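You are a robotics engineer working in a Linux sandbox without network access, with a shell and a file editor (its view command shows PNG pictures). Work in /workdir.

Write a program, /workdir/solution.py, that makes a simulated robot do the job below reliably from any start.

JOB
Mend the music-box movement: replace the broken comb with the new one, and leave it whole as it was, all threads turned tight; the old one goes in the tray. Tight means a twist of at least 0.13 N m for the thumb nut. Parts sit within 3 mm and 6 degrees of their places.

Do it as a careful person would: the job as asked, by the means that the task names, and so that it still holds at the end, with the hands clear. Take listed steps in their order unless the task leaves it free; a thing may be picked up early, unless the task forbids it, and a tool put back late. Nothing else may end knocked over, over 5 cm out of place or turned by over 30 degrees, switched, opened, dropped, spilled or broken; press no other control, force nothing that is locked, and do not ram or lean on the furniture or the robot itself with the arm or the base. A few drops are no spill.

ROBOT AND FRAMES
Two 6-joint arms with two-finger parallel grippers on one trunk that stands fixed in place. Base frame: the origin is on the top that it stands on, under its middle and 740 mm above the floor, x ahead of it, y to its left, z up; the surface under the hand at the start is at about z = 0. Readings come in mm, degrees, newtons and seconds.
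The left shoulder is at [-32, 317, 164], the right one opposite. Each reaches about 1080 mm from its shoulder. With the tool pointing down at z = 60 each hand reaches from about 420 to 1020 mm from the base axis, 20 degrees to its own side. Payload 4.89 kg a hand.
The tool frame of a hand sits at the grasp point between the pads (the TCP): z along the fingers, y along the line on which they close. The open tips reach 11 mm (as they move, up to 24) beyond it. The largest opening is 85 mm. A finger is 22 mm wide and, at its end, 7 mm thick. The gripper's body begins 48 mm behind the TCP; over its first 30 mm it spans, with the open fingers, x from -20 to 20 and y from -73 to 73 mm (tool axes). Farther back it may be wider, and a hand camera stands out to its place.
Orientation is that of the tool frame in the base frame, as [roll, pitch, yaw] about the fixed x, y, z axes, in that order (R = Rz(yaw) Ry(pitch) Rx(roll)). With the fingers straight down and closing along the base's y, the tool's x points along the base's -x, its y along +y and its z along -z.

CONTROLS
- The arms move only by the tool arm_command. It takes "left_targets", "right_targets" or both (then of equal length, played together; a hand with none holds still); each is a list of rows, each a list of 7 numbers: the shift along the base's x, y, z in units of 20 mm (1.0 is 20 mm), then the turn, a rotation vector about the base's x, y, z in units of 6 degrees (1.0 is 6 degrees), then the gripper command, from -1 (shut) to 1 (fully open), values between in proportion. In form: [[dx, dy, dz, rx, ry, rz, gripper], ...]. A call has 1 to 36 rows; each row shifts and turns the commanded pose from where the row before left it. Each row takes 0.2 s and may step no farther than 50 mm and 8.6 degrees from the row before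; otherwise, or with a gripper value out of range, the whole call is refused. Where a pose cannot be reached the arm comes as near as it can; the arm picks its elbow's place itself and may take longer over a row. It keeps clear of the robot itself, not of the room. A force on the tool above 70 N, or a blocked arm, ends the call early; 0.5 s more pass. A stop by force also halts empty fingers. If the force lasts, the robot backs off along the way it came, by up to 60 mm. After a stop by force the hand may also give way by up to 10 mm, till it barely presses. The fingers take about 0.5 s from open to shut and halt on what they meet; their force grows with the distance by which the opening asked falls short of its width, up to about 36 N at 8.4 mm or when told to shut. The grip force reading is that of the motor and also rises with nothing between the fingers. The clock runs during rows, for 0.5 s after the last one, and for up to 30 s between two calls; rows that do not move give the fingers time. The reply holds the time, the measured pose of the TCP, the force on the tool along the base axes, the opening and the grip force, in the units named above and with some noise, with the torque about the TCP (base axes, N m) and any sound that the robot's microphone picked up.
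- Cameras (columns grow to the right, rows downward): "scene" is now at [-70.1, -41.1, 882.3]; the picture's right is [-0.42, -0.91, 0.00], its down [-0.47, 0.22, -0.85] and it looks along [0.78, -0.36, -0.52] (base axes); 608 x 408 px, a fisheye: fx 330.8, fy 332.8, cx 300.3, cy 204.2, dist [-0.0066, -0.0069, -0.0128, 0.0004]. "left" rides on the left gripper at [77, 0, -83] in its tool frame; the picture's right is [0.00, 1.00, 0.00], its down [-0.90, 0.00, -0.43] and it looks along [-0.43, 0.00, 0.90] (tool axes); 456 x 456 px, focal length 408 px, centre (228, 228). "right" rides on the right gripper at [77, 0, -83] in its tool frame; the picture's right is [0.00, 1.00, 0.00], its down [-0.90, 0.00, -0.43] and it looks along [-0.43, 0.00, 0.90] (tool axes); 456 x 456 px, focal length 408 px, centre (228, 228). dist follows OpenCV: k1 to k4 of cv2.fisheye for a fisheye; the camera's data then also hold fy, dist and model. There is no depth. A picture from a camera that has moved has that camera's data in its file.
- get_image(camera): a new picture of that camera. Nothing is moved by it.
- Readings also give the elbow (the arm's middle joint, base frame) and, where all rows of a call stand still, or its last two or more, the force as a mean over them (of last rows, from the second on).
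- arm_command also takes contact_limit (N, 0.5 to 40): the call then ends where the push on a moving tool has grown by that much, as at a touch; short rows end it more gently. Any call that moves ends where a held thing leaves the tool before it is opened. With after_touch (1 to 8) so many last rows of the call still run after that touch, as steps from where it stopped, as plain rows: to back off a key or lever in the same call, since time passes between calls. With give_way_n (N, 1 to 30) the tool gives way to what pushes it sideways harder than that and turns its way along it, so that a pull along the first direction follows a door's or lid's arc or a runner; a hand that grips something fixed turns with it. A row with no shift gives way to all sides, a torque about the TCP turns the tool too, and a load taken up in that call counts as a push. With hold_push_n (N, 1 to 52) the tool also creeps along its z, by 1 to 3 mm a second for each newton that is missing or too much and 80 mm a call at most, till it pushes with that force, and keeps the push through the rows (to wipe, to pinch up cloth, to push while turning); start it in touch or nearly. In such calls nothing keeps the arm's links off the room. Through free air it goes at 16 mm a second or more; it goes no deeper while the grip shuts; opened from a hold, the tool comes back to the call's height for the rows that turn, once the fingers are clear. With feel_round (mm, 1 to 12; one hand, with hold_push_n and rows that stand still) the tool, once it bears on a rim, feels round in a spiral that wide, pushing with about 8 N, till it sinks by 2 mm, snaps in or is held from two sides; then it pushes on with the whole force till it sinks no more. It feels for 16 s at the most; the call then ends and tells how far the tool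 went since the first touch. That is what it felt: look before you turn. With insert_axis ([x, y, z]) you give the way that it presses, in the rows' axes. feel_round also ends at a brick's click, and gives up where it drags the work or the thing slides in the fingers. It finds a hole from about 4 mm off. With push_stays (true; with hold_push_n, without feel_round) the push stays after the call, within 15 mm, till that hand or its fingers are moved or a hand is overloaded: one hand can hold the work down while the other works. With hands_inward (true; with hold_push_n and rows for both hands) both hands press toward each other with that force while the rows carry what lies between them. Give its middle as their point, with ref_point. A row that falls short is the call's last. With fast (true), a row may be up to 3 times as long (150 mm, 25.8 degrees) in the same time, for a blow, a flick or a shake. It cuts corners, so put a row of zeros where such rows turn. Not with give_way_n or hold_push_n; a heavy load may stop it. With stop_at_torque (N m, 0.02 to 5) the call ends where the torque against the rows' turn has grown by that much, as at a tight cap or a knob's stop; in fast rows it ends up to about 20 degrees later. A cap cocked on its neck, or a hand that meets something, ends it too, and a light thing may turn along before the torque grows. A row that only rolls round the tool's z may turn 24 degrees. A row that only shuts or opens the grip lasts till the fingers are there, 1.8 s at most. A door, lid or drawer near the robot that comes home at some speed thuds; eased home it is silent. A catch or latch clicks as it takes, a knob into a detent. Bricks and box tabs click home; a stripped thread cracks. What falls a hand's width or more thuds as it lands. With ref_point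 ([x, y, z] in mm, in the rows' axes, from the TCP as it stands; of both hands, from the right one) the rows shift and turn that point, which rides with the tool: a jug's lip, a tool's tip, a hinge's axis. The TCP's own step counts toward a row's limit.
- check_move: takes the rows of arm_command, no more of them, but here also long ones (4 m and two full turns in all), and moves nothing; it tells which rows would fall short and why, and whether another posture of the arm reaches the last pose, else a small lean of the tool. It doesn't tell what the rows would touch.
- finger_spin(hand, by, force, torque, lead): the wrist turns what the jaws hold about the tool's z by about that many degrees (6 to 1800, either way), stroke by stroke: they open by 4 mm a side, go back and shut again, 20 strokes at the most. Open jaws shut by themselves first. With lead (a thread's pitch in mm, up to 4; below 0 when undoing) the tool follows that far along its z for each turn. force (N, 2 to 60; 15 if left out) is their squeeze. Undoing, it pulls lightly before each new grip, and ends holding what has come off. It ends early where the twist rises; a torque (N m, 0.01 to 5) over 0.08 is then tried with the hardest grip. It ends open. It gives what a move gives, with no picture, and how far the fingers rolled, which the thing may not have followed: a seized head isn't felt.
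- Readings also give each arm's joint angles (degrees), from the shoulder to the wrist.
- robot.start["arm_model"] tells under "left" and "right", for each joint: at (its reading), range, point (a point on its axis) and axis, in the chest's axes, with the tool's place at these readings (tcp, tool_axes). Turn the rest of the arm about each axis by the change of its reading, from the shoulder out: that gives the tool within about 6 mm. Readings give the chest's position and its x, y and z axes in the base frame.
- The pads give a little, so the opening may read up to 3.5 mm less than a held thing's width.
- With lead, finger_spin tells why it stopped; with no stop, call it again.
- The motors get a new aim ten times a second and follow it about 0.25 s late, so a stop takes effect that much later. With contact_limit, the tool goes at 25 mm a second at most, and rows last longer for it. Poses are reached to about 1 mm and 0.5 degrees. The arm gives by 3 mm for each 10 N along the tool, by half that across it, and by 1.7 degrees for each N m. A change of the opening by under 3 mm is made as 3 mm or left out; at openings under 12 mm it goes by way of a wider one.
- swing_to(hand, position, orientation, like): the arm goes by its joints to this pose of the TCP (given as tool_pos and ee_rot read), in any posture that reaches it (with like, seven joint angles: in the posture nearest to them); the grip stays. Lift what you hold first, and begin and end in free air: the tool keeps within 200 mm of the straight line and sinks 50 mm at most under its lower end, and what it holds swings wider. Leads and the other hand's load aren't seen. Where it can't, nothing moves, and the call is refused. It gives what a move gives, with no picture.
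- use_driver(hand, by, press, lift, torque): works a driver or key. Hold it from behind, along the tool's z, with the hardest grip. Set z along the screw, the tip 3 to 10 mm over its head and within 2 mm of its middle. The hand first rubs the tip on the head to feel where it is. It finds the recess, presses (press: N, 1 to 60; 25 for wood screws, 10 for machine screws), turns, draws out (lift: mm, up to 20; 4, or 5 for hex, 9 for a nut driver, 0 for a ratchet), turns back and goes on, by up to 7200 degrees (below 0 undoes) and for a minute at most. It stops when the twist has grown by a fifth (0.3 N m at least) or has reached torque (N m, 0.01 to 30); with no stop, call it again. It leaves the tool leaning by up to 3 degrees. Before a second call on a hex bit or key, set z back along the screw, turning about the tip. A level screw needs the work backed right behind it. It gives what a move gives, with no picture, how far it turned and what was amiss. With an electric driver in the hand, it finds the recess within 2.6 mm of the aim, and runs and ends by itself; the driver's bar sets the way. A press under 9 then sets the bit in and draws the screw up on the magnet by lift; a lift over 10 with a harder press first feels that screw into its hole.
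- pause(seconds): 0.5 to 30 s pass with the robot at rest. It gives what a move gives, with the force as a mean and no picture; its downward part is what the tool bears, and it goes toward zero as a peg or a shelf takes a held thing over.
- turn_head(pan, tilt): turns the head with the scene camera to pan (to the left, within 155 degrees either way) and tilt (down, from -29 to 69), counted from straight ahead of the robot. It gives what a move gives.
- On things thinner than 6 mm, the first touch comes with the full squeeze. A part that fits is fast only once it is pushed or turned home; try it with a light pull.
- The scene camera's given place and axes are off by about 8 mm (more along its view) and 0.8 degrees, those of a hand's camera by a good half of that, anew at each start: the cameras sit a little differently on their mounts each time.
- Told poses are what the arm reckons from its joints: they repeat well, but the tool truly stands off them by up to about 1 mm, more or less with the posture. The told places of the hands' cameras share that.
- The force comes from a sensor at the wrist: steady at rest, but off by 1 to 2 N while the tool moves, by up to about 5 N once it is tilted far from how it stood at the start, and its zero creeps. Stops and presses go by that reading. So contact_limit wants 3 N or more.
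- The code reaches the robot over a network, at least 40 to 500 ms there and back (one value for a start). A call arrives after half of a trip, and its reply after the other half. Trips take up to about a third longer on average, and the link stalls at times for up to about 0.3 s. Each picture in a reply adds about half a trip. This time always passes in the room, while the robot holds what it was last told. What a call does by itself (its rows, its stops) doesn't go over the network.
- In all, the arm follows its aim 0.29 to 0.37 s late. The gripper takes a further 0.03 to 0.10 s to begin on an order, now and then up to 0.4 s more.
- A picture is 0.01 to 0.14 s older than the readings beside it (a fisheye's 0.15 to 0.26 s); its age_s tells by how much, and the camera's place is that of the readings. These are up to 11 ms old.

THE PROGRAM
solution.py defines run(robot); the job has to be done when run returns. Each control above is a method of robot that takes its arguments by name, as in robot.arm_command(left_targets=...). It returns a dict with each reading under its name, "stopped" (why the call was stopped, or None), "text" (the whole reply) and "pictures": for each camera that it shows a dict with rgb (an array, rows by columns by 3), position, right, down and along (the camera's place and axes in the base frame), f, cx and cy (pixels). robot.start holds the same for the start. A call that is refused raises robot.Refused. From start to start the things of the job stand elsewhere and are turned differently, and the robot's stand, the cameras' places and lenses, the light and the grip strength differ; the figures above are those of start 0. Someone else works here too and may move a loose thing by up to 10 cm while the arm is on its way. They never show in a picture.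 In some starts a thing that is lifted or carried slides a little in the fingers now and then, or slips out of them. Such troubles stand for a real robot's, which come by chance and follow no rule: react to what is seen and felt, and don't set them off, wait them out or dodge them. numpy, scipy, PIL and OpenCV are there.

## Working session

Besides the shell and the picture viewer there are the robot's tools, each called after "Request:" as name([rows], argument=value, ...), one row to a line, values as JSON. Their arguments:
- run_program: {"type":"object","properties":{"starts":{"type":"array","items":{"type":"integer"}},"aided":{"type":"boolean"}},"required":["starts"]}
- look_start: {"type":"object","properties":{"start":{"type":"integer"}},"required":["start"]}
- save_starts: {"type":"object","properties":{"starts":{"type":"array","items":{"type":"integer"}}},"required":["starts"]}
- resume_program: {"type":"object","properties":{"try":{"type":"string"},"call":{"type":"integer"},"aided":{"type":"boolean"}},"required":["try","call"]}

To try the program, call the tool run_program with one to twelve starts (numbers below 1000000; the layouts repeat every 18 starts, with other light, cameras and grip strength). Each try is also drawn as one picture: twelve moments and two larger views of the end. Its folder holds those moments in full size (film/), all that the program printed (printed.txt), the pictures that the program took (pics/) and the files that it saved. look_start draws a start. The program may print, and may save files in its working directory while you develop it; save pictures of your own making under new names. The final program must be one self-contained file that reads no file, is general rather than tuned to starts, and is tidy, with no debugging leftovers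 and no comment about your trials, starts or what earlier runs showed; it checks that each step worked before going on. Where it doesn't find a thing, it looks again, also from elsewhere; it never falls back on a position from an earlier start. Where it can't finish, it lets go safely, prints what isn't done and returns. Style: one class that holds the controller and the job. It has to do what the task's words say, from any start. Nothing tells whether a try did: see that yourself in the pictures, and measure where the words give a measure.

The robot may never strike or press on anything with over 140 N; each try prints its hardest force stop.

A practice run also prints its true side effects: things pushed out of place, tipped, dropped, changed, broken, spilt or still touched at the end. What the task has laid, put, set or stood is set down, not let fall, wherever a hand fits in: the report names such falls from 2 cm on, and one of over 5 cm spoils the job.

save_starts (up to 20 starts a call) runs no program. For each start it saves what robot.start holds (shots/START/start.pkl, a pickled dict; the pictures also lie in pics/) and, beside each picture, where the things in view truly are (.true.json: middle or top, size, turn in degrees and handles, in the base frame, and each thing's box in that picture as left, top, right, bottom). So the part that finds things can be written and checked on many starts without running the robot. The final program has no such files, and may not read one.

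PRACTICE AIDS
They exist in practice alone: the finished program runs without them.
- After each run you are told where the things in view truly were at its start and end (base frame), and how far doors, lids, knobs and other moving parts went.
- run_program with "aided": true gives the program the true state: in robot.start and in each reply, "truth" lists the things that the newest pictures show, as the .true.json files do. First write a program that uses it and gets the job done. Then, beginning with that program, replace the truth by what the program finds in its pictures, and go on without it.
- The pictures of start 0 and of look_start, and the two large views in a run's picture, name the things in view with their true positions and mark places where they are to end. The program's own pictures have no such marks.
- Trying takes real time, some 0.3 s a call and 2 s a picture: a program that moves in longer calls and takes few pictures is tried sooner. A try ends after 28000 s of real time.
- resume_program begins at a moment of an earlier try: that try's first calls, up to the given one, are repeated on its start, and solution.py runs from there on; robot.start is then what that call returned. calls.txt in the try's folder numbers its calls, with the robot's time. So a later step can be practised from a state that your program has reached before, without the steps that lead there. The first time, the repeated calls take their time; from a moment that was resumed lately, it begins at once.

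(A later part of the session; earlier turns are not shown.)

```bash
cd /workdir/dev && cat p1_*.py
```

```text
"""Replaces the broken comb of a music-box movement, with the right arm and its hand camera.

Lengths are in mm and angles in degrees; poses are 4 x 4 matrices in the base frame. A part's own
frame lies in the middle of its underside (a comb's: between its holes, with y toward its teeth).
"""
from itertools import product
from types import SimpleNamespace

import cv2
import numpy as np
from scipy.linalg import eigvalsh
from scipy.ndimage import gaussian_filter1d
from scipy.optimize import least_squares
from scipy.spatial.transform import Rotation


class CombRepair:
    """The controller and the job."""

    # Colour contrasts, as weights on the relative change of red, green and blue across an edge.
    BRIGHT = np.array([0.4, 0.5, 0.1])
    BRASS = np.array([0.3, 0.7, -1.0])
    STEEL = np.array([-0.9, -0.6, 1.6])
    GREY = np.array([-1.2, -0.6, 1.4])
    RED = np.array([1.0, -1.0, 0.0])

    ARM_AXIS = np.array([60.0, -420.0])
    OPEN = 85.0
    STUDS = ((-47.0, -28.0), (7.0, -28.0))
    STUD_TOP = 61.0
    # The movement as blocks (x and y from and to, top): base, plate, comb seat, cylinder, barrel, governor, studs.
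    WORKS = ((-100, 100, -70, 70, 22), (-80, 80, -50, 50, 26), (-63, 23, -40, -17, 36), (-73, 37, 9, 31, 46),
             (-65, 30, 13, 27, 52), (42, 74, 8, 40, 48), (49, 67, -34, -16, 36), (50, 66, -30, -20, 56),
             (-49, -45, -30, -26, 61), (5, 9, -30, -26, 61))
    PITCH = 0.8
    TWIST = 0.2
    NUT_RESTS = ((0, 10), (56, 11.3), (90, 11), (180, 6))  # the tilts at which a nut can lie, and its middle's height
    CELL = 4.0
    SURE = 0.58

    def __init__(self, robot):
        self.robot = robot
        self.reading = robot.start
        self.jaws = self.OPEN
        self.nominal_mount = self.mount = self.frame(77, 0, -83, pitch=-25.5) @ self.frame(yaw=90)
        self.held = None
        self.map_x, self.map_y = np.arange(260, 1000, self.CELL), np.arange(-760, -60, self.CELL)
        self.heights = None
        self.wood = None
        self.table_levels = [0.0]

        def thing(name, shape, xs, ys, height, period, **more):
            """period: the turn after which it looks the same; room: the half sides of what is kept free for it;
            solid: what of it hides other things; levels: the heights at which it may lie."""
            box = self.corners(xs, ys, (0, height))
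            values = dict(name=name, shape=shape, box=box, solid=box, blocks=[(*xs, *ys, height)], period=period,
                          room=(xs[1], ys[1]), levels=(0,), pose=None, lost=False, home=None, seated=False, hold=None)
            return SimpleNamespace(**{**values, **more})

        def part(*looks, home, slack, entry, rests, grips, seated=True, **more):
            """home: its place on the movement, with slack all round; entry: how far over it the guides begin;
            rests: between which heights over it a hand is stopped that has put the part on."""
            return thing(*looks, home=self.frame(*home), slack=slack, entry=entry, rests=rests, grips=grips,
                         grip=grips[0], grasp=None, seated=seated, **more)

        def grip(point, yaw, depth, width, jaws, spare=0, slide=0):
            """The pads close on point, depth beyond the TCP, from jaws to width; where there is little room,
            the hand may stay spare mm higher or slide mm aside."""
            return SimpleNamespace(point=point, yaw=yaw, depth=depth, width=width, jaws=jaws, spare=spare, slide=slide)

        self.movement = thing("movement", self.movement_model, (-100, 100), (-70, 70), 69, 360, blocks=self.WORKS)
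        self.tray = thing("tray", self.tray_model, (-63, 63), (-46, 46), 22, 180)
        self.cover = part("dust cover", self.cover_model, (-85, 85), (-55, 55), 78, 180, home=(0, 0, 22), slack=3.2,
                          entry=4, rests=(-3, 2.3), grips=[grip((0, 0, 71), 0, 14.5, 24, 50)],
                          solid=self.corners((-12, 12), (-12, 12), (62, 78)))
        self.nuts = [part("thumb nut", self.nut_model, (-11, 11), (-11, 11), 16, 0, home=(x, y, 53), slack=1.5,
                          entry=8, rests=(2.5, 6.5), turned=0,
                          grips=[grip((0, 0, 11), 0, 15.5, 22, jaws, 9, 5) for jaws in (36, 28)])
                     for x, y in self.STUDS]
        self.bar = part("clamp bar", self.bar_model, (-40, 40), (-8, 8), 9, 180, home=(-20, -28, 44), slack=2,
                        entry=17, rests=(-3, 10),
                        grips=[grip((0, 0, 4.5), 0, 21.5, 16, 28, 4, 22), grip((0, 0, 4.5), 90, 10.5, 80, 85, 2, 6)])
        self.old_comb, self.new_comb = (
            part(name, shape, (-42, 42), (-11, 34), 8, 360, home=(-20, -28, 36), slack=2, entry=25, rests=(-3, 18),
                 grips=[grip((0, 8, 4), 90, 9, 84, 85, 3, 12)], seated=seated, room=(75, 36), levels=(0, 12))
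            for name, shape, seated in (("old comb", self.old_comb_model, True), ("new comb", self.comb_model, False)))
        self.things = [self.movement, self.tray, self.cover, *self.nuts, self.bar, self.old_comb, self.new_comb]

    # ---------------------------------------------------------------- geometry

    @staticmethod
    def frame(x=0.0, y=0.0, z=0.0, yaw=0.0, pitch=0.0, roll=0.0):
        pose = np.eye(4)
        pose[:3, :3] = Rotation.from_euler("xyz", [roll, pitch, yaw], degrees=True).as_matrix()
        pose[:3, 3] = x, y, z
        return pose

    @classmethod
    def downward(cls, x=0.0, y=0.0, z=0.0, yaw=0.0, lean=0.0):
        """A tool pose with the fingers down; at yaw 0 the camera is on the robot's side."""
        return cls.frame(x, y, z, yaw) @ cls.frame(pitch=180 + lean)

    @staticmethod
    def apply(pose, points):
        return np.asarray(points, float) @ pose[:3, :3].T + pose[:3, 3]

    @staticmethod
    def nudged(pose, change):
        """The pose shifted, and turned about its origin, by six numbers."""
        pose = pose.copy()
        pose[:3, :3] = Rotation.from_rotvec(change[3:6], degrees=True).as_matrix() @ pose[:3, :3]
        pose[:3, 3] += change[:3]
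        return pose

    @staticmethod
    def gap(start, end):
        """The shift and the rotation vector from one pose to another, in the base's axes."""
        turn = Rotation.from_matrix(end[:3, :3] @ start[:3, :3].T).as_rotvec(degrees=True)
        return end[:3, 3] - start[:3, 3], turn

    @staticmethod
    def yaw_of(pose):
        return np.degrees(np.arctan2(-pose[0, 1], pose[1, 1]))

    @staticmethod
    def tilt_of(pose):
        return np.degrees(np.arccos(np.clip(pose[2, 2], -1, 1)))

    @staticmethod
    def at_height(pose, z):
        pose = pose.copy()
        pose[2, 3] = z
        return pose

    @classmethod
    def backed(cls, tool, distance):
        """A tool pose drawn back along the fingers."""
        return tool @ cls.frame(z=-distance)

    @staticmethod
    def corners(xs, ys, zs):
        return np.array([(x, y, z) for x in xs for y in ys for z in zs], float)

    @staticmethod
    def tip_reach(opening):
        """How far the finger tips lie beyond the TCP."""
        return np.interp(opening, [0, 15, 30, 45, 60, 73, 85], [24.7, 24.9, 24.4, 22.7, 19.8, 16.2, 11.6])

    @classmethod
    def finger_tips(cls, width, jaws):
        """Points on what the ends of the fingers sweep as they close from jaws to width."""
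        sides = np.linspace(width / 2 + 1, jaws / 2 + 7, 5)
        return cls.corners(np.linspace(-11, 11, 7), np.r_[-sides, sides], [cls.tip_reach(width)])
```

```bash
cd /workdir/dev && cat p2_*.py p3_*.py
```

```text
    # ---------------------------------------------------------------- edge models
    # A model has one row for each point on an edge: the point, the edge's direction, the way out of
    # the shape, the colour contrast of the inside against the outside, and a weight.

    @staticmethod
    def segment(start, end, out, colour, weight=1.0, step=2.0):
        start, end = np.array(start, float), np.array(end, float)
        length = np.linalg.norm(end - start)
        share = np.linspace(0, 1, int(length / step) + 2)[:, None]
        rest = np.r_[(end - start) / length, out, colour, weight]
        return np.hstack([start + share * (end - start), np.tile(rest, (len(share), 1))])

    @staticmethod
    def circle(centre, radius, colour, weight=1.0, count=24, middle=0.0, span=360.0):
        angle = np.radians(middle + span * ((np.arange(count) + 0.5) / count - 0.5))
        out = np.stack([np.cos(angle), np.sin(angle), 0 * angle], 1)
        rest = np.tile(np.r_[colour, weight], (count, 1))
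        return np.hstack([centre + radius * out, np.cross([0, 0, 1], out), out, rest])

    @classmethod
    def outline(cls, xs, ys, z, colour, weight=1.0, step=2.0, inset=2.0, eye=None, foot=0.0):
        """A rectangle at height z; with eye, the silhouette of a block that stands on foot."""
        sides = []
        for sign, x, y in zip((-1, 1), xs, ys):
            level = foot if eye is not None and sign * (eye[0] - x) > 0 else z
            sides.append(cls.segment((x, ys[0] + inset, level), (x, ys[1] - inset, level),
                                     (sign, 0, 0), colour, weight, step))
            level = foot if eye is not None and sign * (eye[1] - y) > 0 else z
            sides.append(cls.segment((xs[0] + inset, y, level), (xs[1] - inset, y, level),
                                     (0, sign, 0), colour, weight, step))
        return np.vstack(sides)

    @classmethod
    def cylinder(cls, eye, radius, zs, colour, weight=1.0, count=28):
        """The silhouette of a cylinder round the z axis."""
        bearing = np.degrees(np.arctan2(eye[1], eye[0]))
        facing = 2 * np.degrees(np.arccos(radius / max(radius, np.hypot(eye[0], eye[1]))))
        edges = []
        for sign, z in zip((-1, 1), zs):
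            middle, span = (bearing + 180, 360 - facing) if sign * (eye[2] - z) > 0 else (bearing, facing)
            edges.append(cls.circle((0, 0, z), radius, colour, weight, int(count * span / 360), middle, span))
            edges[-1][:, 8] = sign
            if abs(eye[2]) < 1.5 * np.hypot(eye[0], eye[1]):
                out = cls.frame(yaw=bearing + sign * facing / 2)[:3, 0]
                ends = [radius * out + (0, 0, level) for level in (zs[0] + 1, zs[1] - 1)]
                edges.append(cls.segment(*ends, out, colour, weight))
        return np.vstack(edges)

    @staticmethod
    def beside(model, eye, radius, zs):
        """The rows of a model that are seen neither before nor behind a cylinder round the z axis."""
        sight = eye - model[:, :3]
        sight /= np.linalg.norm(sight, axis=1, keepdims=True)
        x, y, z = (model[:, :3] + np.arange(-25, 25, 0.5)[:, None, None] * sight).T
        return model[~((np.hypot(x, y) < radius) & (z > zs[0]) & (z < zs[1])).any(1)]

    @classmethod
    def fingers_model(cls, opening):
        half, tip, dark = opening / 2, cls.tip_reach(opening), np.array([-1.0, 0, 0])
        edges = []
        for s in (-1, 1):
            pad, back = s * half, s * (half + 6.42)
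            edges += [cls.segment((11, back, tip - 4), (11, back, tip - 11), (0, s, 0), dark, step=1),
                      cls.segment((9.42, pad + 2 * s, tip - 1.58), (9.42, pad + 5 * s, tip - 1.58),
                                  (0, 0, 1), dark, step=0.5),
                      cls.segment((6, pad, tip - 0.23), (-6, pad, tip - 0.23), (0, -s, 0), dark, step=1),
                      cls.segment((-11, pad, tip - 6), (-11, pad, tip - 34), (0, -s, 0), dark, step=1)]
            if opening < 70:
                edges.append(cls.segment((-11, pad + 0.6 * s, tip - 37.65), (-11, pad + 1.2 * s, tip - 37.65),
                                         (0, 0, -1), dark, step=0.5))
        return np.vstack(edges)

    @staticmethod
    def unhidden(model, eye):
        """The rows of a model in the movement's frame that the cylinder and the spring barrel do not hide."""
        points = model[:, :3]
        x, y, _ = (points + (eye - points) * ((48 - points[:, 2]) / (eye[2] - points[:, 2]))[:, None]).T
        return model[~((abs(x + 20) < 48) & (abs(y - 20) < 19) | (np.hypot(x - 58, y - 24) < 20))]

    def plate_model(self, eye):
        plate = self.outline((-79.4, 79.4), (-49.5, 49.5), 26, self.BRIGHT + self.BRASS / 2, 1, 3, 4, eye, 23.5)
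        return self.unhidden(plate, eye)

    def movement_model(self, eye):
        """From near by, the plate alone: the rounded edges of the base are less exact."""
        if eye[2] < 290:
            return self.plate_model(eye)
        base = self.outline((-99.2, 99.2), (-69.3, 69.3), 20, -self.BRIGHT - self.BRASS / 2, 0.3, 5, 6, eye, 3)
        barrel = self.circle((58, 24, 48), 17.8, self.STEEL, 0.3, 40)
        return np.vstack([self.plate_model(eye), self.unhidden(base, eye), barrel])

    def stud_tip(self, eye, x, y, z):
        return self.circle((x, y, z - 0.7), 2.35, self.STEEL, 1.5, 7, np.degrees(np.arctan2(y - eye[1], x - eye[0])), 110)

    def stud_model(self, eye, x, y, foot):
        bearing = np.arctan2(y - eye[1], x - eye[0])
        edges = [self.stud_tip(eye, x, y, self.STUD_TOP)]
        for s in (-1, 1):
            out = s * np.array([-np.sin(bearing), np.cos(bearing), 0])
            edges.append(self.segment((x, y, foot + 2) + 2.45 * out, (x, y, self.STUD_TOP - 1.5) + 2.45 * out,
                                      out, self.STEEL, step=0.9))
        return np.vstack(edges)

    def holes(self, z, filled):
        return [] if filled else [self.circle((x, 0, z), 3.1, -self.BRIGHT, count=18) for x in (-27, 27)]

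    def comb_model(self, eye):
        outline = self.outline((-41.75, 41.75), (-10.9, 34.1), 8, self.STEEL)
        return np.vstack([outline, *self.holes(8, self.new_comb.seated)])

    def old_comb_model(self, eye):
        rust = self.RED - self.BRASS / 2 - self.BRIGHT / 2
        ends = [self.segment((s * 41.5, -9, 8), (s * 41.5, 12, 8), (s, 0, 0), rust, step=0.8) for s in (-1, 1)]
        back = self.segment((-40, -11, 8 * (eye[1] > -11)), (40, -11, 8 * (eye[1] > -11)), (0, -1, 0), rust)
        return np.vstack([*ends, back, *self.holes(8, self.old_comb.seated)])

    def bar_model(self, eye):
        """In its place its ends are lost against the plate, and the studs stand in for them."""
        colour = self.BRASS + self.BRIGHT / 2
        edges = [self.segment((-38, s * 7.9, 9), (38, s * 7.9, 9), (0, s, 0), colour) for s in (-1, 1)]
        if self.bar.seated:
            return np.vstack(edges + [self.stud_tip(eye, x, 0, self.STUD_TOP - self.bar.home[2, 3]) for x in (-27, 27)])
        edges += [self.segment((s * 39.7, -6, 9), (s * 39.7, 6, 9), (s, 0, 0), colour, step=1)
                  for s in (-1, 1) if s * eye[0] < 45]
        return np.vstack(edges + self.holes(9, False))

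    def nut_model(self, eye):
        """From near above, the bore alone: it is sharp against any background."""
        bore = self.circle((0, 0, 16 * (eye[2] > 0)), 2.56, -self.BRIGHT, count=20)
        aside = np.hypot(eye[0], eye[1])
        if aside < eye[2] < 160:
            return bore
        head, collar = (10.35, (7, 16)), (6.6, (0.3, 7))
        edges = [self.beside(self.cylinder(eye, *one, self.BRASS + self.BRIGHT / 2, 0.4), eye, *other)
                 for one, other in ((head, collar), (collar, head))]
        return np.vstack(edges + [bore] * int(abs(eye[2]) > 0.7 * aside))

    def cover_model(self, eye):
        walls = self.outline((-83.5, 83.5), (-53.5, 53.5), 54.5, self.GREY, step=3, inset=8)
        knob = self.cylinder(eye, 11.6, (65.2, 76.2), self.BRASS, count=44)
        return np.vstack([walls[(walls[:, 6] == 0) | (eye[2] > 280)], knob])

    def tray_model(self, eye):
        return self.outline((-63, 63), (-45.3, 45.3), 18.3, self.RED, step=3, inset=12, eye=eye, foot=1)
    # ---------------------------------------------------------------- pictures

    def snap(self):
        """A picture from the hand's camera at rest, with the tool's pose and a mask of what is in view."""
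        picture = self.robot.get_image(camera="right")["pictures"]["right"]
        axes = Rotation.from_matrix(np.array([picture[k] for k in ("right", "down", "along")]).T)
        tool = self.tool
        tool[:3, :3] = axes.as_matrix() @ self.nominal_mount[:3, :3].T
        view = SimpleNamespace(rgb=picture["rgb"].astype(np.float32), f=picture["f"], tool=tool,
                               centre=np.array([picture["cx"], picture["cy"]]) - 0.5, opening=self.opening)
        self.mask_hand(view)
        return view

    def project(self, view, points):
        local = self.apply(np.linalg.inv(view.tool @ self.mount), points)
        return local[..., :2] / np.maximum(local[..., 2:], 1) * view.f + view.centre

    def eye_in(self, view, pose):
        return (np.linalg.inv(pose) @ view.tool @ self.mount)[:3, 3]

    def ground(self, view, pixel, z):
        """The point at height z that a pixel shows."""
        camera = view.tool @ self.mount
        sight = camera[:3, :3] @ np.r_[(pixel - view.centre) / view.f, 1]
        return camera[:3, 3] + sight * (z - camera[2, 3]) / sight[2]

    def blank(self, view, points):
        """Takes the convex hull of these points out of the view's mask."""
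        cv2.fillConvexPoly(view.seen, cv2.convexHull(self.project(view, points).round().astype(np.int32)), 0)

    def mask_hand(self, view):
        view.seen = np.zeros(view.rgb.shape[:2], np.uint8)
        view.seen[3:-3, 3:-3] = 1
        half, tip = view.opening / 2, self.tip_reach(view.opening)
        blocks = ((11.6, half - 0.6, half + 7.5, tip - 39, tip + 0.3), (11, half + 2, half + 19, tip - 55, tip - 11),
                  (19, half + 2, 80, -55, tip - 42))
        for depth, inner, outer, top, end in blocks:
            for s in (-1, 1):
                self.blank(view, self.apply(view.tool, self.corners((-depth, depth), (s * inner, s * outer), (top, end))))

    @staticmethod
    def sample(image, pixels):
        return cv2.remap(image, pixels.astype(np.float32), None, cv2.INTER_LINEAR, borderMode=cv2.BORDER_REPLICATE)

    def edges(self, view, model, pose, reach):
        """Looks for each point's edge within reach pixels. Gives the edges' places and outward normals,
        whether each was found, and whether it is in view."""
        pixel = self.project(view, self.apply(pose, model[:, :3]))
        along, out = (self.project(view, self.apply(pose, model[:, :3] + model[:, k:k + 3] / 10)) - pixel for k in (3, 6))
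        along /= np.linalg.norm(along, axis=1, keepdims=True) + 1e-9
        normal = along[:, ::-1] * [1, -1]
        normal *= np.where((normal * out).sum(1) < 0, -1, 1)[:, None]
        steps = np.arange(-reach - 3, reach + 3.1, 0.5)
        line = pixel[:, None] + steps[:, None] * normal[:, None]
        profile = sum(self.sample(view.rgb, line + k * along[:, None]) for k in (-1, 0, 1)) / 3
        slope = -2 * gaussian_filter1d(profile, 1.6, axis=1, order=1) / (profile.mean(1, keepdims=True) + 8)
        response = (slope * model[:, None, 9:12]).sum(2)
        peak = (response * np.exp(-0.5 * (steps / (1.5 * reach)) ** 2))[:, 6:-6].argmax(1) + 6
        before, top, after = (response[np.arange(len(peak)), peak + k] for k in (-1, 0, 1))
        offset = steps[peak] + np.clip(0.25 * (before - after) / np.minimum(before - 2 * top + after, -1e-6), -1, 1)
        seen = self.sample(view.seen, pixel[None])[0] > 0
        return pixel + offset[:, None] * normal, normal, seen & (top > 0.025) & (abs(offset) < reach + 0.4), seen

    def fit(self, views, shape, guess, spread, reaches=(6, 4, 3)):
        """Refines a pose on a shape's edges; spread tells how far each of its six numbers may be off.
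        Gives the pose and the share of the edges in view that agree with it, in the worst direction."""
        change, spread = np.zeros(6), np.array(spread, float)
        free = spread > 0
        tolerance = 0.7 + 0.45 * views[0].f / np.linalg.norm(self.eye_in(views[0], guess))
        for reach in reaches:
            pose = self.nudged(guess, change)
            pairs = [(view, shape(self.eye_in(view, pose))) for view in views]
            place, normal, found, seen = map(np.concatenate, zip(*(self.edges(*pair, pose, reach) for pair in pairs)))
            rows = np.vstack([model for _, model in pairs])

            def misses(values):
                change[free] = values
                trial = self.nudged(guess, change)
                pixel = np.vstack([self.project(view, self.apply(trial, model[:, :3])) for view, model in pairs])
                return ((pixel - place) * normal).sum(1)

            def cost(values):
                miss, scale = misses(values), max(reach / 3, 0.8 * tolerance)
                soft = np.sign(miss) * np.sqrt(np.log1p((miss / scale) ** 2)) * scale
                return np.r_[soft * rows[:, 12] * found, values / spread[free]]

            miss = misses(least_squares(cost, change[free], method="lm", max_nfev=150).x)
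        pose, agree = self.nudged(guess, change), found & (abs(miss) < tolerance)
        worst = eigvalsh(normal[agree].T @ normal[agree], normal[seen].T @ normal[seen] + np.eye(2) / 2)[0]
        return pose, min(worst, agree.sum() / (0.35 * len(rows) / len(views)))

    def overhead(self, view, z, xs, ys):
        """The logarithm of the picture as it lies on the plane at height z, and what of it is in view."""
        x, y = np.meshgrid(xs, ys)
        pixel = self.project(view, np.stack([x, y, np.full_like(x, z)], -1))
        blur = max(0.6, 0.5 * (xs[1] - xs[0]) * view.f / ((view.tool @ self.mount)[2, 3] - z))
        return np.log(self.sample(cv2.GaussianBlur(view.rgb, (0, 0), blur), pixel) + 8), self.sample(view.seen, pixel) > 0

    def seek(self, view, shape, guess, radius, turn):
        """Searches the plane within radius and turn of a guess for the place where a shape's edges match best."""
        eye = self.eye_in(view, guess) * [0, 0, 1]
        model = shape(eye)
        level = np.median(model[:, 2])
        size = np.linalg.norm(model[:, :2], axis=1).max()
        cell = max(1.3 * (eye[2] - level) / view.f, size / 50, radius / 200)
        half = int(size / cell) + 2
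        ticks = np.arange(-half - int(radius / cell), half + int(radius / cell) + 1) * cell
        image, seen = self.overhead(view, guess[2, 3] + level, guess[0, 3] + ticks, guess[1, 3] + ticks)
        seen = cv2.erode(seen.astype(np.uint8), np.ones((3, 3)))
        image = cv2.GaussianBlur(image, (0, 0), 1.0)
        slopes = np.stack([cv2.Sobel(image, cv2.CV_32F, *order) / -8 for order in ((1, 0), (0, 1))], 2)
        fields = []
        for colour in np.unique(model[:, 9:12], axis=0):
            field = slopes @ colour.astype(np.float32)
            field *= seen[..., None] / (np.linalg.norm(field, axis=2, keepdims=True) + 0.04)
            fields.append((field, model[(model[:, 9:12] == colour).all(1)]))
        inner = ticks[half:-half]
        best = (-np.inf, guess)
        count = int(np.radians(turn) * size / cell / 2)
        for yaw in self.yaw_of(guess) + np.linspace(-turn, turn, 2 * count + 1) * (count > 0):
            spin, score = self.frame(yaw=yaw)[:2, :2], 0
            for field, rows in fields:
                kernel = np.zeros((2 * half + 1, 2 * half + 1, 2), np.float32)
                column, row = (rows[:, :2] @ spin.T / cell).round().astype(int).T + half
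                np.add.at(kernel, (row, column), rows[:, 6:8] @ spin.T)
                score = score + cv2.matchTemplate(field, kernel, cv2.TM_CCORR)
            row, column = np.unravel_index(score.argmax(), score.shape)
            if score[row, column] > best[0]:
                best = (score[row, column],
                        self.frame(guess[0, 3] + inner[column], guess[1, 3] + inner[row], guess[2, 3], yaw))
        return best[1]

    def fit_mount(self, views):
        """Finds how the camera sits on the hand from pictures of the fingers at several openings.
        Gives the share of their edges that agree."""
        models = [self.fingers_model(view.opening) for view in views]
        self.mount = self.nominal_mount
        ticks = np.arange(-14, 14.1, 0.8)
        shifts, score = self.corners(ticks, ticks, np.arange(-12, 12.1, 2)) @ self.mount[:3, :3].T, 0
        for view, model in zip(views, models):
            view.seen[3:-3, 3:-3] = 1
            normal = self.edges(view, model, view.tool, 1)[1][::3]
            image = cv2.GaussianBlur(np.log(view.rgb[..., 0] + 8), (0, 0), 2)
            slope = np.stack([cv2.Sobel(image, cv2.CV_32F, *order) for order in ((1, 0), (0, 1))], 2)
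            points = model[None, ::3, :3] - shifts[:, None]
            pixel = self.project(view, self.apply(view.tool, points))
            score = score + np.sqrt(np.clip((self.sample(slope, pixel) * normal).sum(2), 0, None)).sum(1)
        change = np.r_[shifts[score.argmax()], 0, 0, 0, 0]
        for reach in (5, 3, 2):
            self.mount = self.nudged(self.nominal_mount, change)
            found = [self.edges(view, model, view.tool, reach) for view, model in zip(views, models)]

            def misses(values):
                self.mount = self.nudged(self.nominal_mount, values)
                parts = [(((self.project(view, self.apply(view.tool, model[:, :3])) - place) * normal).sum(1)
                          + values[6])[good] for view, model, (place, normal, good, _) in zip(views, models, found)]
                return np.concatenate(parts + [values[3:] * [1, 1, 1, 2]])

            change = least_squares(misses, change, loss="soft_l1", f_scale=0.3).x
        return (abs(misses(change)[:-4]) < 0.8).sum() / sum(edges[3].sum() for edges in found)
```

```bash
cd /workdir/dev && cat p4_*.py p5_*.py
```

```text
    # ---------------------------------------------------------------- motion

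    @property
    def tool(self):
        roll, pitch, yaw = self.reading["right_ee_rot"]
        return self.frame(*self.reading["right_tool_pos"], yaw, pitch, roll)

    @property
    def opening(self):
        return self.reading["right_opening"]

    @property
    def clear_height(self):
        """The height of the TCP at which the hand and its load pass over everything of the job."""
        if self.held is self.cover or self.cover.pose is None:
            return 170.0
        return max(118.0, self.cover.pose[2, 3] + 113)

    def play(self, steps, rest=1, **options):
        """Plays steps (a shift and a turn each), then rests. Tells whether nothing stopped the hand."""
        steps = np.array([*steps, *np.zeros((rest, 6))]) / [20, 20, 20, 6, 6, 6]
        rows = np.column_stack([steps, np.full(len(steps), self.jaws / 42.5 - 1)]).tolist()
        for first in range(0, len(rows), 36):
            self.reading = self.robot.arm_command(right_targets=rows[first:first + 36], **options)
            if self.held and (self.opening < self.held.grip.width - 5 or "left the tool" in str(self.reading["stopped"])):
                self.lose_hold()
            if self.reading["stopped"]:
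                return False
        return True

    def is_at(self, target):
        shift, turn = self.gap(self.tool, target)
        return np.linalg.norm(shift) < 4 and np.linalg.norm(turn) < 2.5

    def glide(self, target, pace, **options):
        """Goes straight toward a pose by pace mm a row. Tells whether nothing stopped the hand."""
        for _ in range(2):
            shift, turn = self.gap(self.tool, target)
            count = int(max(np.linalg.norm(shift) / pace, np.linalg.norm(turn) / 8)) + 1
            if not self.play([np.r_[shift, turn] / count] * count, **options):
                return False
            if self.is_at(target):
                break
        return True

    def move(self, target):
        if not self.glide(target, 20 if self.held else 35):
            raise RuntimeError(f"the hand was stopped: {self.reading['stopped']}")

    def feel(self, target, pace=1.5, limit=4):
        """Goes slowly toward a pose till it touches. Gives the way that was left."""
        self.glide(target, pace, contact_limit=limit)
        return self.gap(self.tool, target)[0] @ target[:3, 2]

    def lower(self, target):
        """Goes to a pose near the work that is expected to be free."""
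        if not self.glide(target, 5, contact_limit=6):
            self.give_way()
        if not self.is_at(target):
            raise RuntimeError("the hand does not reach its aim")

    def give_way(self):
        """Notes on the map that something stands under a finger tip, and gives up the move."""
        tips = self.apply(self.tool, self.finger_tips(self.opening, self.opening))
        self.heights[self.cells(tips)] = np.maximum(self.heights[self.cells(tips)], np.clip(tips[:, 2] + 2, 1, 255))
        raise RuntimeError("something is in the hand's way")

    def rise(self):
        tool = self.tool
        if tool[2, 3] < self.clear_height - 3:
            self.move(self.backed(tool, (tool[2, 3] - self.clear_height) / tool[2, 2]))

    def travel(self, target):
        """Goes up, and over to the clear height above a pose, or to the pose itself if it is higher."""
        self.rise()
        target = self.backed(target, max(0, (target[2, 3] - self.clear_height) / target[2, 2]))
        now, then = self.yaw_of(self.tool), self.yaw_of(target)
        if abs(then - now) > 150:
            self.move(self.downward(*self.tool[:3, 3], (now + then) / 2))
        self.move(target)

    def settle(self, target):
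        """Works off the last tenths of a millimetre; the detour carries them through the arm's dead band."""
        for _ in range(3):
            shift, turn = self.gap(self.tool, target)
            askew = np.linalg.norm(turn) > 0.6 or abs(turn[2]) > 0.35
            if np.hypot(*shift[:2]) < 0.45 and not askew:
                return
            detour = np.array([0, 0, 1.5, 0, 0, 0.7 * askew])
            if not self.play([np.r_[shift, turn * askew] + detour, -detour], rest=2):
                raise RuntimeError(f"the hand was stopped: {self.reading['stopped']}")

    def set_jaws(self, opening):
        self.jaws = opening
        self.play([], rest=3)

    def shoulder_turn(self, x, y):
        """The reading of the arm's first joint with the fingers down at this place."""
        x, y = x - self.ARM_AXIS[0], y - self.ARM_AXIS[1]
        return np.degrees(np.arctan2(y, x) - np.arcsin(np.minimum(1, 133 / np.hypot(x, y))))

    def wrist_turn(self, tool):
        """The reading that the wrist's last joint needs for this pose."""
        return self.shoulder_turn(*tool[:2, 3]) - self.yaw_of(tool)

    def reaching(self, point, yaw=0.0):
        """A tool pose at a point with the fingers down, or leaning outward as far as the distance calls for."""
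        x, y = point[:2] - self.ARM_AXIS
        bearing, lean = np.degrees(np.arctan2(y, x)), np.clip((np.hypot(x, y) - 875) / 4.5, 0, 35)
        return self.frame(*point, bearing, -lean) @ self.downward(yaw=yaw - bearing)

    # ---------------------------------------------------------------- finding things

    @property
    def table_z(self):
        """The table's height as the arm reckons it."""
        return np.median(self.table_levels)

    def look(self):
        """A picture with the load of the hand masked out."""
        view = self.snap()
        view.with_load = view.seen.copy()
        if self.held:
            self.blank(view, self.apply(view.tool @ self.held.hold, self.held.solid * 1.05))
        return view

    def survey_poses(self, y):
        return [self.downward(454, y, 392, lean=25.5), self.downward(674, y, 392, lean=25.5),
                self.downward(740, y + 20, 340)]

    def survey(self, poses):
        views = []
        for pose in poses:
            self.travel(pose)
            views.append(self.look())
        return views

    def brass_spots(self, view):
        """The middle pixels of the patches of brass that are about as large as a thumb nut."""
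        image = np.log(cv2.GaussianBlur(view.rgb, (0, 0), 1) + 8)
        brass = (view.seen > 0) & ((image - self.wood) @ [0, 1, -1] > 0.25)
        _, _, stats, middles = cv2.connectedComponentsWithStats(brass.astype(np.uint8))
        areas = stats[:, cv2.CC_STAT_AREA] * ((view.tool @ self.mount)[2, 3] / view.f) ** 2
        return middles[(areas > 150) & (areas < 1000)]

    def guesses(self, view, thing):
        """Rough poses of a thing in a picture: on the table and, if it has been handled, on the movement."""
        middle, radius = self.ground(view, view.centre, 0), 0.6 * (view.tool @ self.mount)[2, 3]
        areas = [(middle, level, radius) for level in thing.levels]
        if thing.hold is not None:
            areas += [(self.movement.pose[:3, 3], level, 100) for level in (24, 40, 55)]
            yield self.movement.pose @ thing.home
        for centre, level, radius in areas:
            yield self.seek(view, thing.shape, self.frame(*centre[:2], self.table_z + level), radius, thing.period / 2)
        if thing.period == 0:
            for pixel, level, (tilt, middle) in product(self.brass_spots(view), (0, 22), self.NUT_RESTS):
                for yaw in range(0, 360, 45) if tilt % 180 else (0,):
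                    point = self.ground(view, pixel, self.table_z + level + middle)
                    yield self.frame(*point, yaw, tilt) @ self.frame(z=-10)

    def match(self, views, thing):
        """Searches whole pictures for a thing, leaving out the parts that it could be taken for.
        Tells whether it was found."""
        for view, other in product(views, self.things):
            if other is not thing and other.home is not None and other.pose is not None:
                if not other.seated or other.period == thing.period == 0:
                    self.blank(view, self.apply(other.pose, other.solid))
        fits = [self.fit(views, thing.shape, guess, (5, 5, 0, 0, 0, 15), (8, 5, 3))
                for view in views for guess in self.guesses(view, thing)]
        fits.sort(key=lambda item: -item[1])
        found = [(pose, quality) for pose, quality in fits if pose[2, 3] < 15]
        for guess in [pose for pose, _ in fits if pose[2, 3] > 15][:8]:
            pose, quality = self.fit(views, thing.shape, guess, (5, 5, 8, 8, 8, 10), (16, 10, 6, 4, 3))
            found.append((pose, quality - 0.08))
        pose, quality = max(found, key=lambda item: item[1])
        if quality > self.SURE:
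            self.update(thing, pose)
        return quality > self.SURE

    def update(self, thing, pose):
        thing.pose = pose
        if thing is self.movement:
            for part in self.things:
                if part.seated:
                    part.pose = pose @ part.home

    def search(self, thing):
        """Looks for a thing in its place, round where it was, then everywhere; for a part, once more from near by."""
        if thing.hold is not None and self.sits(thing):
            return
        rounds = [self.survey_poses(y) for y in (-400, -330, -480)]
        if thing.pose is not None:
            x, y = np.clip(thing.pose[:2, 3], (420, -540), (670, -340))
            rounds.insert(0, [self.downward(x + ahead, y, 290, lean=25.5) for ahead in (-30, 70)])
        for poses in rounds:
            if not self.match(self.survey(poses), thing):
                continue
            if thing.home is not None:
                x, y, z = self.apply(thing.pose, thing.box).mean(0)
                near = [self.downward(x + ahead, y, z + 3.5 * thing.room[0] ** 0.8 + 95) for ahead in (-35, 25)]
                if not self.match(self.survey(near), thing):
                    continue
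                thing.seated = self.at_home(thing, thing.pose)
            thing.lost = False
            return
        raise RuntimeError(f"the {thing.name} is not to be seen")

    def at_home(self, thing, pose):
        """Whether a part at this pose is in its place; a nut may be anywhere along its stud's thread."""
        offset = np.linalg.inv(self.movement.pose @ thing.home) @ pose
        if thing.period:
            turn = (self.yaw_of(offset) + thing.period / 2) % thing.period - thing.period / 2
        else:
            turn, offset[2, 3] = 0, offset[2, 3] - np.clip(offset[2, 3], 0, thing.rests[1])
        return np.linalg.norm(offset[:3, 3]) < thing.slack and max(abs(turn), self.tilt_of(offset)) < 3

    def sits(self, thing):
        """Whether a picture from above shows a part in its place; if not, it is marked as lost."""
        last, thing.seated = thing.pose, True
        self.update(self.movement, self.movement.pose)
        view = self.find(self.movement, lambda: self.choose_grip(thing))
        spread = (2, 2, 0, 0, 0, 2) if thing.period else (0.5, 0.5, 5, 0, 0, 0)
        pose, quality = self.fit([view], thing.shape, thing.pose, spread, (9, 6, 4, 3))
        thing.seated = quality > self.SURE and self.at_home(thing, pose)
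        thing.pose, thing.lost = pose if thing.seated else last, not thing.seated
        return thing.seated

    def lies_free(self, thing):
        return thing.pose[2, 3] < 15 and self.tilt_of(thing.pose) < 3

    def refine(self, view, thing, reaches=(6, 4, 3)):
        """Measures a thing's pose in a near picture. Tells whether it is there, and else marks it as lost."""
        pose, quality = self.fit([view], thing.shape, thing.pose, (5, 5, 0, 0, 0, 5), reaches)
        thing.lost = quality < self.SURE
        if not thing.lost:
            self.update(thing, self.gauge(view, pose) if thing is self.movement else pose)
        return not thing.lost

    def gauge(self, view, pose):
        """Makes the movement's pose more exact: its height by all pictures so far, its place by the bare studs."""
        def shape(eye):
            studs = [self.stud_model(eye, *stud, 53 if self.bar.seated else 44)
                     for stud, nut in zip(self.STUDS, self.nuts)
                     if not nut.seated and (self.bar.seated or not self.new_comb.seated)]
            return np.vstack([self.plate_model(eye), *studs])

        free, quality = self.fit([view], self.plate_model, pose, (2, 2, 2, 0, 0, 2), (4, 3))
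        if quality > 0.9:
            self.table_levels.append(free[2, 3])
        return self.fit([view], shape, self.at_height(pose, self.table_z), (2, 2, 0, 0, 0, 2), (4, 3))[0]

    def find(self, thing, vantage):
        """Measures a thing from above the tool pose that vantage() gives, and follows it if it was moved.
        Gives the picture."""
        for _ in range(3):
            if thing.lost:
                self.search(thing)
            self.travel(vantage())
            view = self.look()
            if self.refine(view, thing, (12, 7, 4, 3)):
                return view
        raise RuntimeError(f"the {thing.name} is not found")

    def measure_hold(self, view):
        """Where the load lies in the hand if it is as deep and as level as it was taken, and how well that fits."""
        view = SimpleNamespace(**{**vars(view), "seen": view.with_load})
        pose, quality = self.fit([view], self.held.shape, view.tool @ self.held.hold, (2, 2, 0, 0, 0, 2))
        return np.linalg.inv(view.tool) @ pose, quality

    def tray_is_filled(self):
        """Whether a comb's worth of the tray's floor is not red."""
        self.find(self.tray, lambda: self.backed(self.reaching(self.tray.pose[:3, 3]), 150))
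        view = self.look()
        points = self.apply(self.tray.pose, self.corners(range(-54, 55, 2), range(-36, 37, 2), [18]))
        pixels = self.project(view, points)[None]
        red = np.log(self.sample(view.rgb, pixels) + 8) @ [1, -2, 1]
        red = red[self.sample(view.seen, pixels) > 0]
        return 0.15 < (red < np.percentile(red, 80) - 0.35).mean()

    # ---------------------------------------------------------------- room on the table

    def map_table(self, views):
        """Notes the table's colour, and which cells of the map are bare; the others count as high."""
        maps = [self.overhead(view, 0, self.map_x, self.map_y) for view in views]
        maps = [(image, cv2.erode(seen.astype(np.uint8), np.ones((9, 9))) > 0) for image, seen in maps]
        self.wood = np.median(np.vstack([image[seen] for image, seen in maps]), axis=0)
        hues = [cv2.medianBlur(image[..., 0] - image[..., 2], 3) for image, _ in maps]
        wood = np.median(np.concatenate([hue[seen] for hue, (_, seen) in zip(hues, maps)]))
        other = np.any([seen & (abs(hue - wood - 0.03) > 0.1) for hue, (_, seen) in zip(hues, maps)], axis=0)
        self.heights = np.where(np.any([seen for _, seen in maps], axis=0) & ~other, 0, 255).astype(np.uint8)

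    def cells(self, points):
        """The map's rows and columns at these points."""
        return tuple(np.clip(((points[:, k] - ticks[0]) / self.CELL).round().astype(int), 0, len(ticks) - 1)
                     for k, ticks in ((1, self.map_y), (0, self.map_x)))

    def footprint(self, pose, half_sides):
        """The cells of the map that a rectangle covers."""
        x, y = np.meshgrid(self.map_x, self.map_y)
        flat = self.frame(*pose[:2, 3], 0, self.yaw_of(pose))
        local = self.apply(np.linalg.inv(flat), np.stack([x, y, 0 * x], 2))
        return (abs(local[..., :2]) <= np.add(half_sides, self.CELL / 2)).all(2)

    def others(self, thing):
        return [other for other in self.things if other is not thing and other.pose is not None]

    def free_spot(self, thing, room):
        """A pose on the table for a thing, near the movement and with space for the hand all round its room."""
        free = self.heights == 0
        for other in self.others(thing):
            if not other.seated:
                free &= ~self.footprint(other.pose, other.room)
        space = cv2.distanceTransform(free.astype(np.uint8), cv2.DIST_L2, 5) * self.CELL
        x, y = np.meshgrid(self.map_x, self.map_y)
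        near = self.apply(self.movement.pose, thing.home[:3, 3]) if self.movement.pose is not None else (550, -400)
        reach = np.hypot(x - self.ARM_AXIS[0], y - self.ARM_AXIS[1])
        cost = (np.hypot(x - near[0], y - near[1]) + 20 * np.maximum(0, abs(reach - 560) - 240)
                + 8 * np.maximum(0, -28 - self.shoulder_turn(x, y)))
        wanted = 25 if max(room) > 50 else 45
        options = []
        for yaw in (0, 30, -30, 60, -60, 90) if room[0] != room[1] else (0,):
            shape = self.footprint(self.frame(self.map_x[30], self.map_y[30], 0, yaw), room)[:61, :61]
            clearance = cv2.erode(space, shape.astype(np.uint8), borderValue=0)
            costs = np.where(clearance < 4, np.inf, cost + np.maximum(0, wanted - clearance) ** 2 + abs(yaw) / 3)
            cell = costs.argmin()
            options.append((costs.flat[cell], x.flat[cell], y.flat[cell], yaw))
        cost, x, y, yaw = min(options)
        if not np.isfinite(cost):
            raise RuntimeError(f"there is no room on the table for the {thing.name}")
        return self.frame(x, y, self.table_z, yaw)

    def clashes(self, thing, points):
        """How deep each of these points lies in the things round a thing."""
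        surface = cv2.dilate(self.heights, np.ones((2, 2)))[self.cells(points)].astype(float)
        for other in self.others(thing):
            x, y, _ = self.apply(np.linalg.inv(other.pose), points).T
            for x0, x1, y0, y1, top in other.blocks:
                inside = (x > x0 - 1.5) & (x < x1 + 1.5) & (y > y0 - 1.5) & (y < y1 + 1.5)
                surface[inside] = np.maximum(surface[inside], other.pose[2, 3] + top)
        return np.clip(surface - points[:, 2] - 0.5, 0, 10)
```

```bash
cd /workdir/dev && cat p6_*.py tail.py
```

```text
    # ---------------------------------------------------------------- handling

    def grasps(self, thing):
        """The ways to take a thing, each as its drawback, its grip and the tool's pose."""
        tilt = self.tilt_of(thing.pose)
        if thing.period == 0 and tilt > 30:
            head = self.apply(thing.pose, thing.grips[0].point)
            toward = np.degrees(np.arctan2(thing.pose[1, 2], thing.pose[0, 2]))
            for bearing in (toward,) if tilt < 150 else range(0, 360, 30):
                leaning = self.downward(*head, bearing + 180, -np.clip(tilt - 55, 0, 25))
                yield abs(bearing - 180) / 360, thing.grips[0], leaning @ self.frame(3, 0, -20.5)
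                yield 3, thing.grips[0], self.backed(self.downward(*head, bearing), 19)
            return
        turns = (0, 180) if thing.period or thing.seated else range(0, 360, 15)
        ways = product(range(len(thing.grips)), (0, 0.5, 1), (0, -1, 1)) if not thing.seated else [(0, 0, 0)]
        for (rank, higher, aside), turn in product(ways, turns):
            grip = thing.grips[rank]
            tool = thing.pose @ self.frame(*grip.point, grip.yaw + turn) @ self.frame(aside * grip.slide)
            across = tool[:3, 1]
            down = (across[2] * across - (0, 0, 1)) / np.hypot(*across[:2])
            tool[:3, :3] = np.column_stack([np.cross(across, down), across, down])
            awkward = turn if thing.period == 360 else abs(self.yaw_of(tool) - 5)
            yield (awkward / 90 + 8 * rank + 4 * higher + 3 * abs(aside) + 40 * across[2] ** 2, grip,
                   self.backed(tool, grip.depth + higher * grip.spare))

    def choose_grip(self, thing):
        """Settles on the way to take a thing that suits the wrist and leaves the hand room. Gives the tool's pose."""
        def cost(way):
            drawback, grip, tool = way
            half, tip = grip.jaws / 2, self.tip_reach(grip.jaws)
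            hand = np.vstack([self.finger_tips(grip.width, grip.jaws),
                              self.corners((-11, 0, 11), (-half - 19, half + 19), [tip - 20]),
                              self.corners((-20, 0, 20), (-70, 70), [-45]), self.corners((65, 100), (-22, 22), [-60])])
            clash = 0 if thing.seated else self.clashes(thing, self.apply(tool, hand)).sum()
            return drawback + clash + 1000 * (abs(self.wrist_turn(tool)) > 163 or tool[2, 2] > -0.75)

        _, thing.grip, tool = min(self.grasps(thing), key=cost)
        thing.grasp, self.jaws = np.linalg.inv(thing.pose) @ tool, thing.grip.jaws
        return tool

    def approach(self, thing):
        """Brings the open fingers round a thing."""
        self.rise()
        host = self.movement if thing.seated else thing
        self.find(host, lambda: self.choose_grip(thing))
        entry = self.tip_reach(thing.grip.jaws) - self.apply(np.linalg.inv(thing.grasp), thing.box)[:, 2].min() + 2.5
        self.lower(self.backed(thing.pose @ thing.grasp, entry + 8))
        view = self.look()
        self.refine(view, host)
        if thing.seated:
            pose, quality = self.fit([view], thing.shape, thing.pose, (1, 1, 0, 0, 0, thing.period > 0))
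            if quality > self.SURE and self.at_home(thing, pose):
                thing.pose, host.lost = pose, False
        if host.lost:
            raise RuntimeError(f"the {host.name} is not where it was")
        target = thing.pose @ thing.grasp
        self.lower(self.backed(target, entry))
        if thing.grip.jaws - thing.grip.width < 6:
            self.settle(self.backed(target, entry))
        if self.feel(target) > (2 if thing.seated else 3.5):
            self.give_way()

    def spin(self, nut, **options):
        """Turns a nut for one call. Gives why that stopped."""
        self.reading = self.robot.finger_spin(hand="right", force=30, **options)
        self.jaws = min(self.opening, self.OPEN)
        nut.turned += self.reading["fingers rolled"]
        why = self.reading["stopped"] or ""
        if "nothing" in why:
            nut.seated, nut.lost = False, True
            raise RuntimeError("the thumb nut is not between the fingers")
        return why

    def unscrew(self, nut):
        nut.hold = np.linalg.inv(nut.grasp)
        if not any("come off" in self.spin(nut, by=-1800, lead=-self.PITCH) for _ in range(7)):
            raise RuntimeError("the thumb nut does not come off")
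        nut.turned = 0
        self.take_hold(nut, nut.hold)

    def take_hold(self, thing, hold):
        """Checks that the shut fingers hold the thing, notes how, and lifts it."""
        if not -3.5 < self.opening - thing.grip.width < 2:
            thing.lost = not thing.seated
            self.set_jaws(thing.grip.jaws)
            raise RuntimeError(f"the fingers missed the {thing.name}")
        self.held, self.jaws, thing.hold = thing, 0.0, hold
        thing.hold, thing.seated = self.measure_hold(self.look())[0], False
        self.glide(self.nudged(self.tool, [0, 0, thing.entry + 4, 0, 0, 0]), 3)

    def pick(self, thing):
        if self.held is thing:
            return
        self.approach(thing)
        if thing.seated and thing.period == 0:
            self.unscrew(thing)
        else:
            self.set_jaws(0.0)
            self.take_hold(thing, np.linalg.inv(self.tool) @ thing.pose)

    def release(self):
        thing, self.held = self.held, None
        thing.pose = self.tool @ thing.hold
        self.set_jaws(thing.grip.jaws)

    def lose_hold(self):
        thing = self.held
        thing.lost = True
        self.release()
        raise RuntimeError(f"the {thing.name} slipped out of the fingers")

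    def withdraw(self):
        self.glide(self.backed(self.tool, 25), 4)

    def carry_pose(self, pose):
        """The tool pose that brings the load to a pose, or to one that looks the same and suits the wrist better."""
        turns = {0: range(0, 360, 10), 180: (0, 180), 360: (0,)}[self.held.period]
        tools = [pose @ self.frame(yaw=turn) @ np.linalg.inv(self.held.hold) for turn in turns]
        wanted = self.yaw_of(pose) + 90 * (self.held.period == 0 and pose[2, 3] > 40)
        return min(tools, key=lambda tool: abs(self.yaw_of(tool) - wanted))

    def touch_down(self, tool, level):
        """Lowers the load in this attitude of the tool until it rests. Gives how far over level that was."""
        lowest = self.apply(tool @ self.held.hold, self.held.box)[:, 2].min()
        z = tool[2, 3] + level - lowest
        self.travel(self.at_height(tool, max(self.clear_height, z + 40)))
        if self.glide(self.at_height(tool, z + 12), 5, contact_limit=4):
            self.feel(self.at_height(tool, z - 8))
        return self.tool[2, 3] - z

    def park(self):
        """Sets the load down where it lay, or else on a free spot of the table."""
        thing, last = self.held, np.inf
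        spot = thing.pose if self.lies_free(thing) else self.free_spot(thing, thing.room)
        for _ in range(4):
            early = self.touch_down(self.carry_pose(spot), spot[2, 3])
            # A load that has slid down touches early, but by as much at any spot.
            if early < 7 or abs(early - last) < 1.5:
                self.release()
                thing.pose = self.frame(*thing.pose[:2, 3], spot[2, 3], self.yaw_of(thing.pose))
                self.withdraw()
                if not self.refine(self.look(), thing, (12, 7, 4, 3)):
                    raise RuntimeError(f"the {thing.name} does not stand where it was put")
                return
            self.heights[self.footprint(spot, thing.room)] |= 1
            spot, last = self.free_spot(thing, thing.room), early
        raise RuntimeError(f"the {thing.name} cannot be set down")

    def stand_up(self):
        """Pitches the load toward upright and sets it down; if its top points away from the camera, only turns it."""
        thing = self.held
        spot = self.free_spot(thing, (80, 45))
        if thing.hold[0, 2] > -0.3:
            tool = spot @ self.downward(x=-35, lean=min(55, 180 - self.tilt_of(thing.hold)))
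        else:
            tool = self.downward(*spot[:3, 3], -140)
        self.touch_down(tool, self.table_z)
        self.release()
        thing.lost = True
        self.withdraw()

    def put_down(self):
        if self.held and self.tilt_of(self.held.hold) < 160:
            self.stand_up()
        elif self.held:
            self.park()

    def insert(self, thing):
        """Brings the load over its place on the movement and lowers it onto its guides."""
        def seat():
            return self.carry_pose(self.movement.pose @ thing.home)

        def sinks_in():
            left = self.feel(self.at_height(self.tool, target[2, 3] - 3)) - 3
            return thing.rests[0] < left < thing.rests[1]

        self.find(self.movement, seat)
        self.lower(self.backed(seat(), thing.entry + 26))
        view = self.look()
        hold, quality = self.measure_hold(view)
        if quality < 0.4 or np.linalg.norm(self.gap(thing.hold, hold)[0]) > 0.4 + thing.slack / 6:
            self.park()
            raise RuntimeError(f"the {thing.name} has slid in the fingers")
        thing.hold = hold
        if not self.refine(view, self.movement, (4, 3)):
            raise RuntimeError("the movement is not where it was")
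        target = seat()
        self.lower(self.backed(target, thing.entry + 4))
        self.settle(self.backed(target, thing.entry + 4))
        if not sinks_in():
            self.play([], rest=2, hold_push_n=6, feel_round=3)
            if not sinks_in():
                self.park()
                raise RuntimeError(f"the {thing.name} does not go into its place")

    # ---------------------------------------------------------------- the job's steps

    def prepare(self):
        """Maps the table, calibrates the camera over a bare part of it, and finds the things."""
        self.move(self.at_height(self.tool, max(self.tool[2, 3], 340)))
        self.move(self.downward(450, -420, 340))
        views = self.survey(self.survey_poses(-400))
        self.map_table(views)
        x, y = self.free_spot(self.cover, self.cover.room)[:2, 3]
        self.travel(self.downward(x - 15, y, 45))
        self.lower(self.downward(x - 15, y, 45))
        fingers = []
        for opening in (30, 60, self.OPEN):
            self.set_jaws(opening)
            fingers.append(self.snap())
        if self.fit_mount(fingers) < 0.7:
            raise RuntimeError("the camera cannot be calibrated")
        for view in views:
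            self.mask_hand(view)
        self.map_table(views)
        for thing in (self.movement, self.new_comb, self.tray):
            if not self.match(views, thing):
                self.search(thing)
            fringe = self.footprint(thing.pose, np.add(thing.room, 30))
            self.heights[fringe] = np.minimum(self.heights[fringe], 1)

    def take_off(self, thing):
        """Gets a part to stand level on the table."""
        for _ in range(6):
            self.put_down()
            if thing.lost:
                self.search(thing)
            if self.lies_free(thing):
                return
            self.pick(thing)
        raise RuntimeError(f"the {thing.name} does not come to stand level")

    def take_up(self, thing):
        """Takes a part so that it lies level in the hand."""
        self.take_off(thing)
        self.pick(thing)
        if not self.lies_free(thing):
            raise RuntimeError(f"the {thing.name} lay askew")

    def tray_pose(self):
        """The tool pose that holds the comb lengthwise over the tray's middle."""
        tools = [self.tray.pose @ self.frame(yaw=turn) @ self.frame(0, -11.5, 4) @ np.linalg.inv(self.held.hold)
                 for turn in (0, 180)]
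        tool = min(tools, key=lambda tool: abs(self.yaw_of(tool) - 60))
        leaning = self.reaching(tool[:3, 3], self.yaw_of(tool))
        leaning[:2, 3] += 15 * leaning[:2, 2]
        leaning[2, 3] += self.table_z + 4 - self.apply(leaning @ self.held.hold, self.held.box)[:, 2].min()
        return leaning

    def discard(self, comb):
        if comb.lost and self.tray_is_filled():
            return
        self.pick(comb)
        self.find(self.tray, self.tray_pose)
        target = self.tray_pose()
        self.lower(self.backed(target, 30))
        if self.feel(self.backed(target, -4)) > 20:
            raise RuntimeError("the old comb does not go into the tray")
        self.release()
        self.withdraw()
        comb.lost = not self.tray_is_filled()
        if comb.lost:
            raise RuntimeError("the old comb is not in the tray")

    def put_on(self, thing):
        if thing.lost:
            self.search(thing)
        if thing.seated:
            return
        self.take_up(thing)
        self.insert(thing)
        self.release()
        self.withdraw()
        if not self.sits(thing):
            raise RuntimeError(f"the {thing.name} does not sit in its place")

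    def screw_on(self, nut):
        if nut.lost:
            self.search(nut)
        if nut.seated:
            self.approach(nut)
        else:
            self.take_up(nut)
            self.insert(nut)
            self.held, nut.seated = None, True
        tight = any("torque" in self.spin(nut, by=1800, lead=self.PITCH, torque=self.TWIST) for _ in range(5))
        if not tight or nut.turned < 1400:
            nut.pose = self.movement.pose @ nut.home
            self.unscrew(nut)
            self.park()
            raise RuntimeError("the thumb nut does not run down its thread")
        self.set_jaws(nut.grip.jaws)
        self.withdraw()

    def steps(self):
        return [("finding the parts", self.prepare),
                ("taking the cover off", self.take_off, self.cover),
                *(("undoing a thumb nut", self.take_off, nut) for nut in self.nuts),
                ("taking the clamp bar off", self.take_off, self.bar),
                ("laying the old comb in the tray", self.discard, self.old_comb),
                ("fitting the new comb", self.put_on, self.new_comb),
                ("fitting the clamp bar", self.put_on, self.bar),
                *(("tightening a thumb nut", self.screw_on, nut) for nut in self.nuts),
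                ("putting the cover back", self.put_on, self.cover)]

    def attempt(self, step, *things):
        for _ in range(8):
            try:
                step(*things)
                return True
            except (RuntimeError, self.robot.Refused) as trouble:
                print(f"Trying again: {trouble}.")
        return False

    def mend(self):
        steps = self.steps()
        while steps and self.attempt(*steps[0][1:]):
            steps.pop(0)
        self.attempt(self.put_down)
        self.attempt(self.rise)
        print("Not done: " + "; ".join(step[0] for step in steps) if steps else "The movement is mended.")


def run(robot):
    CombRepair(robot).mend()
```

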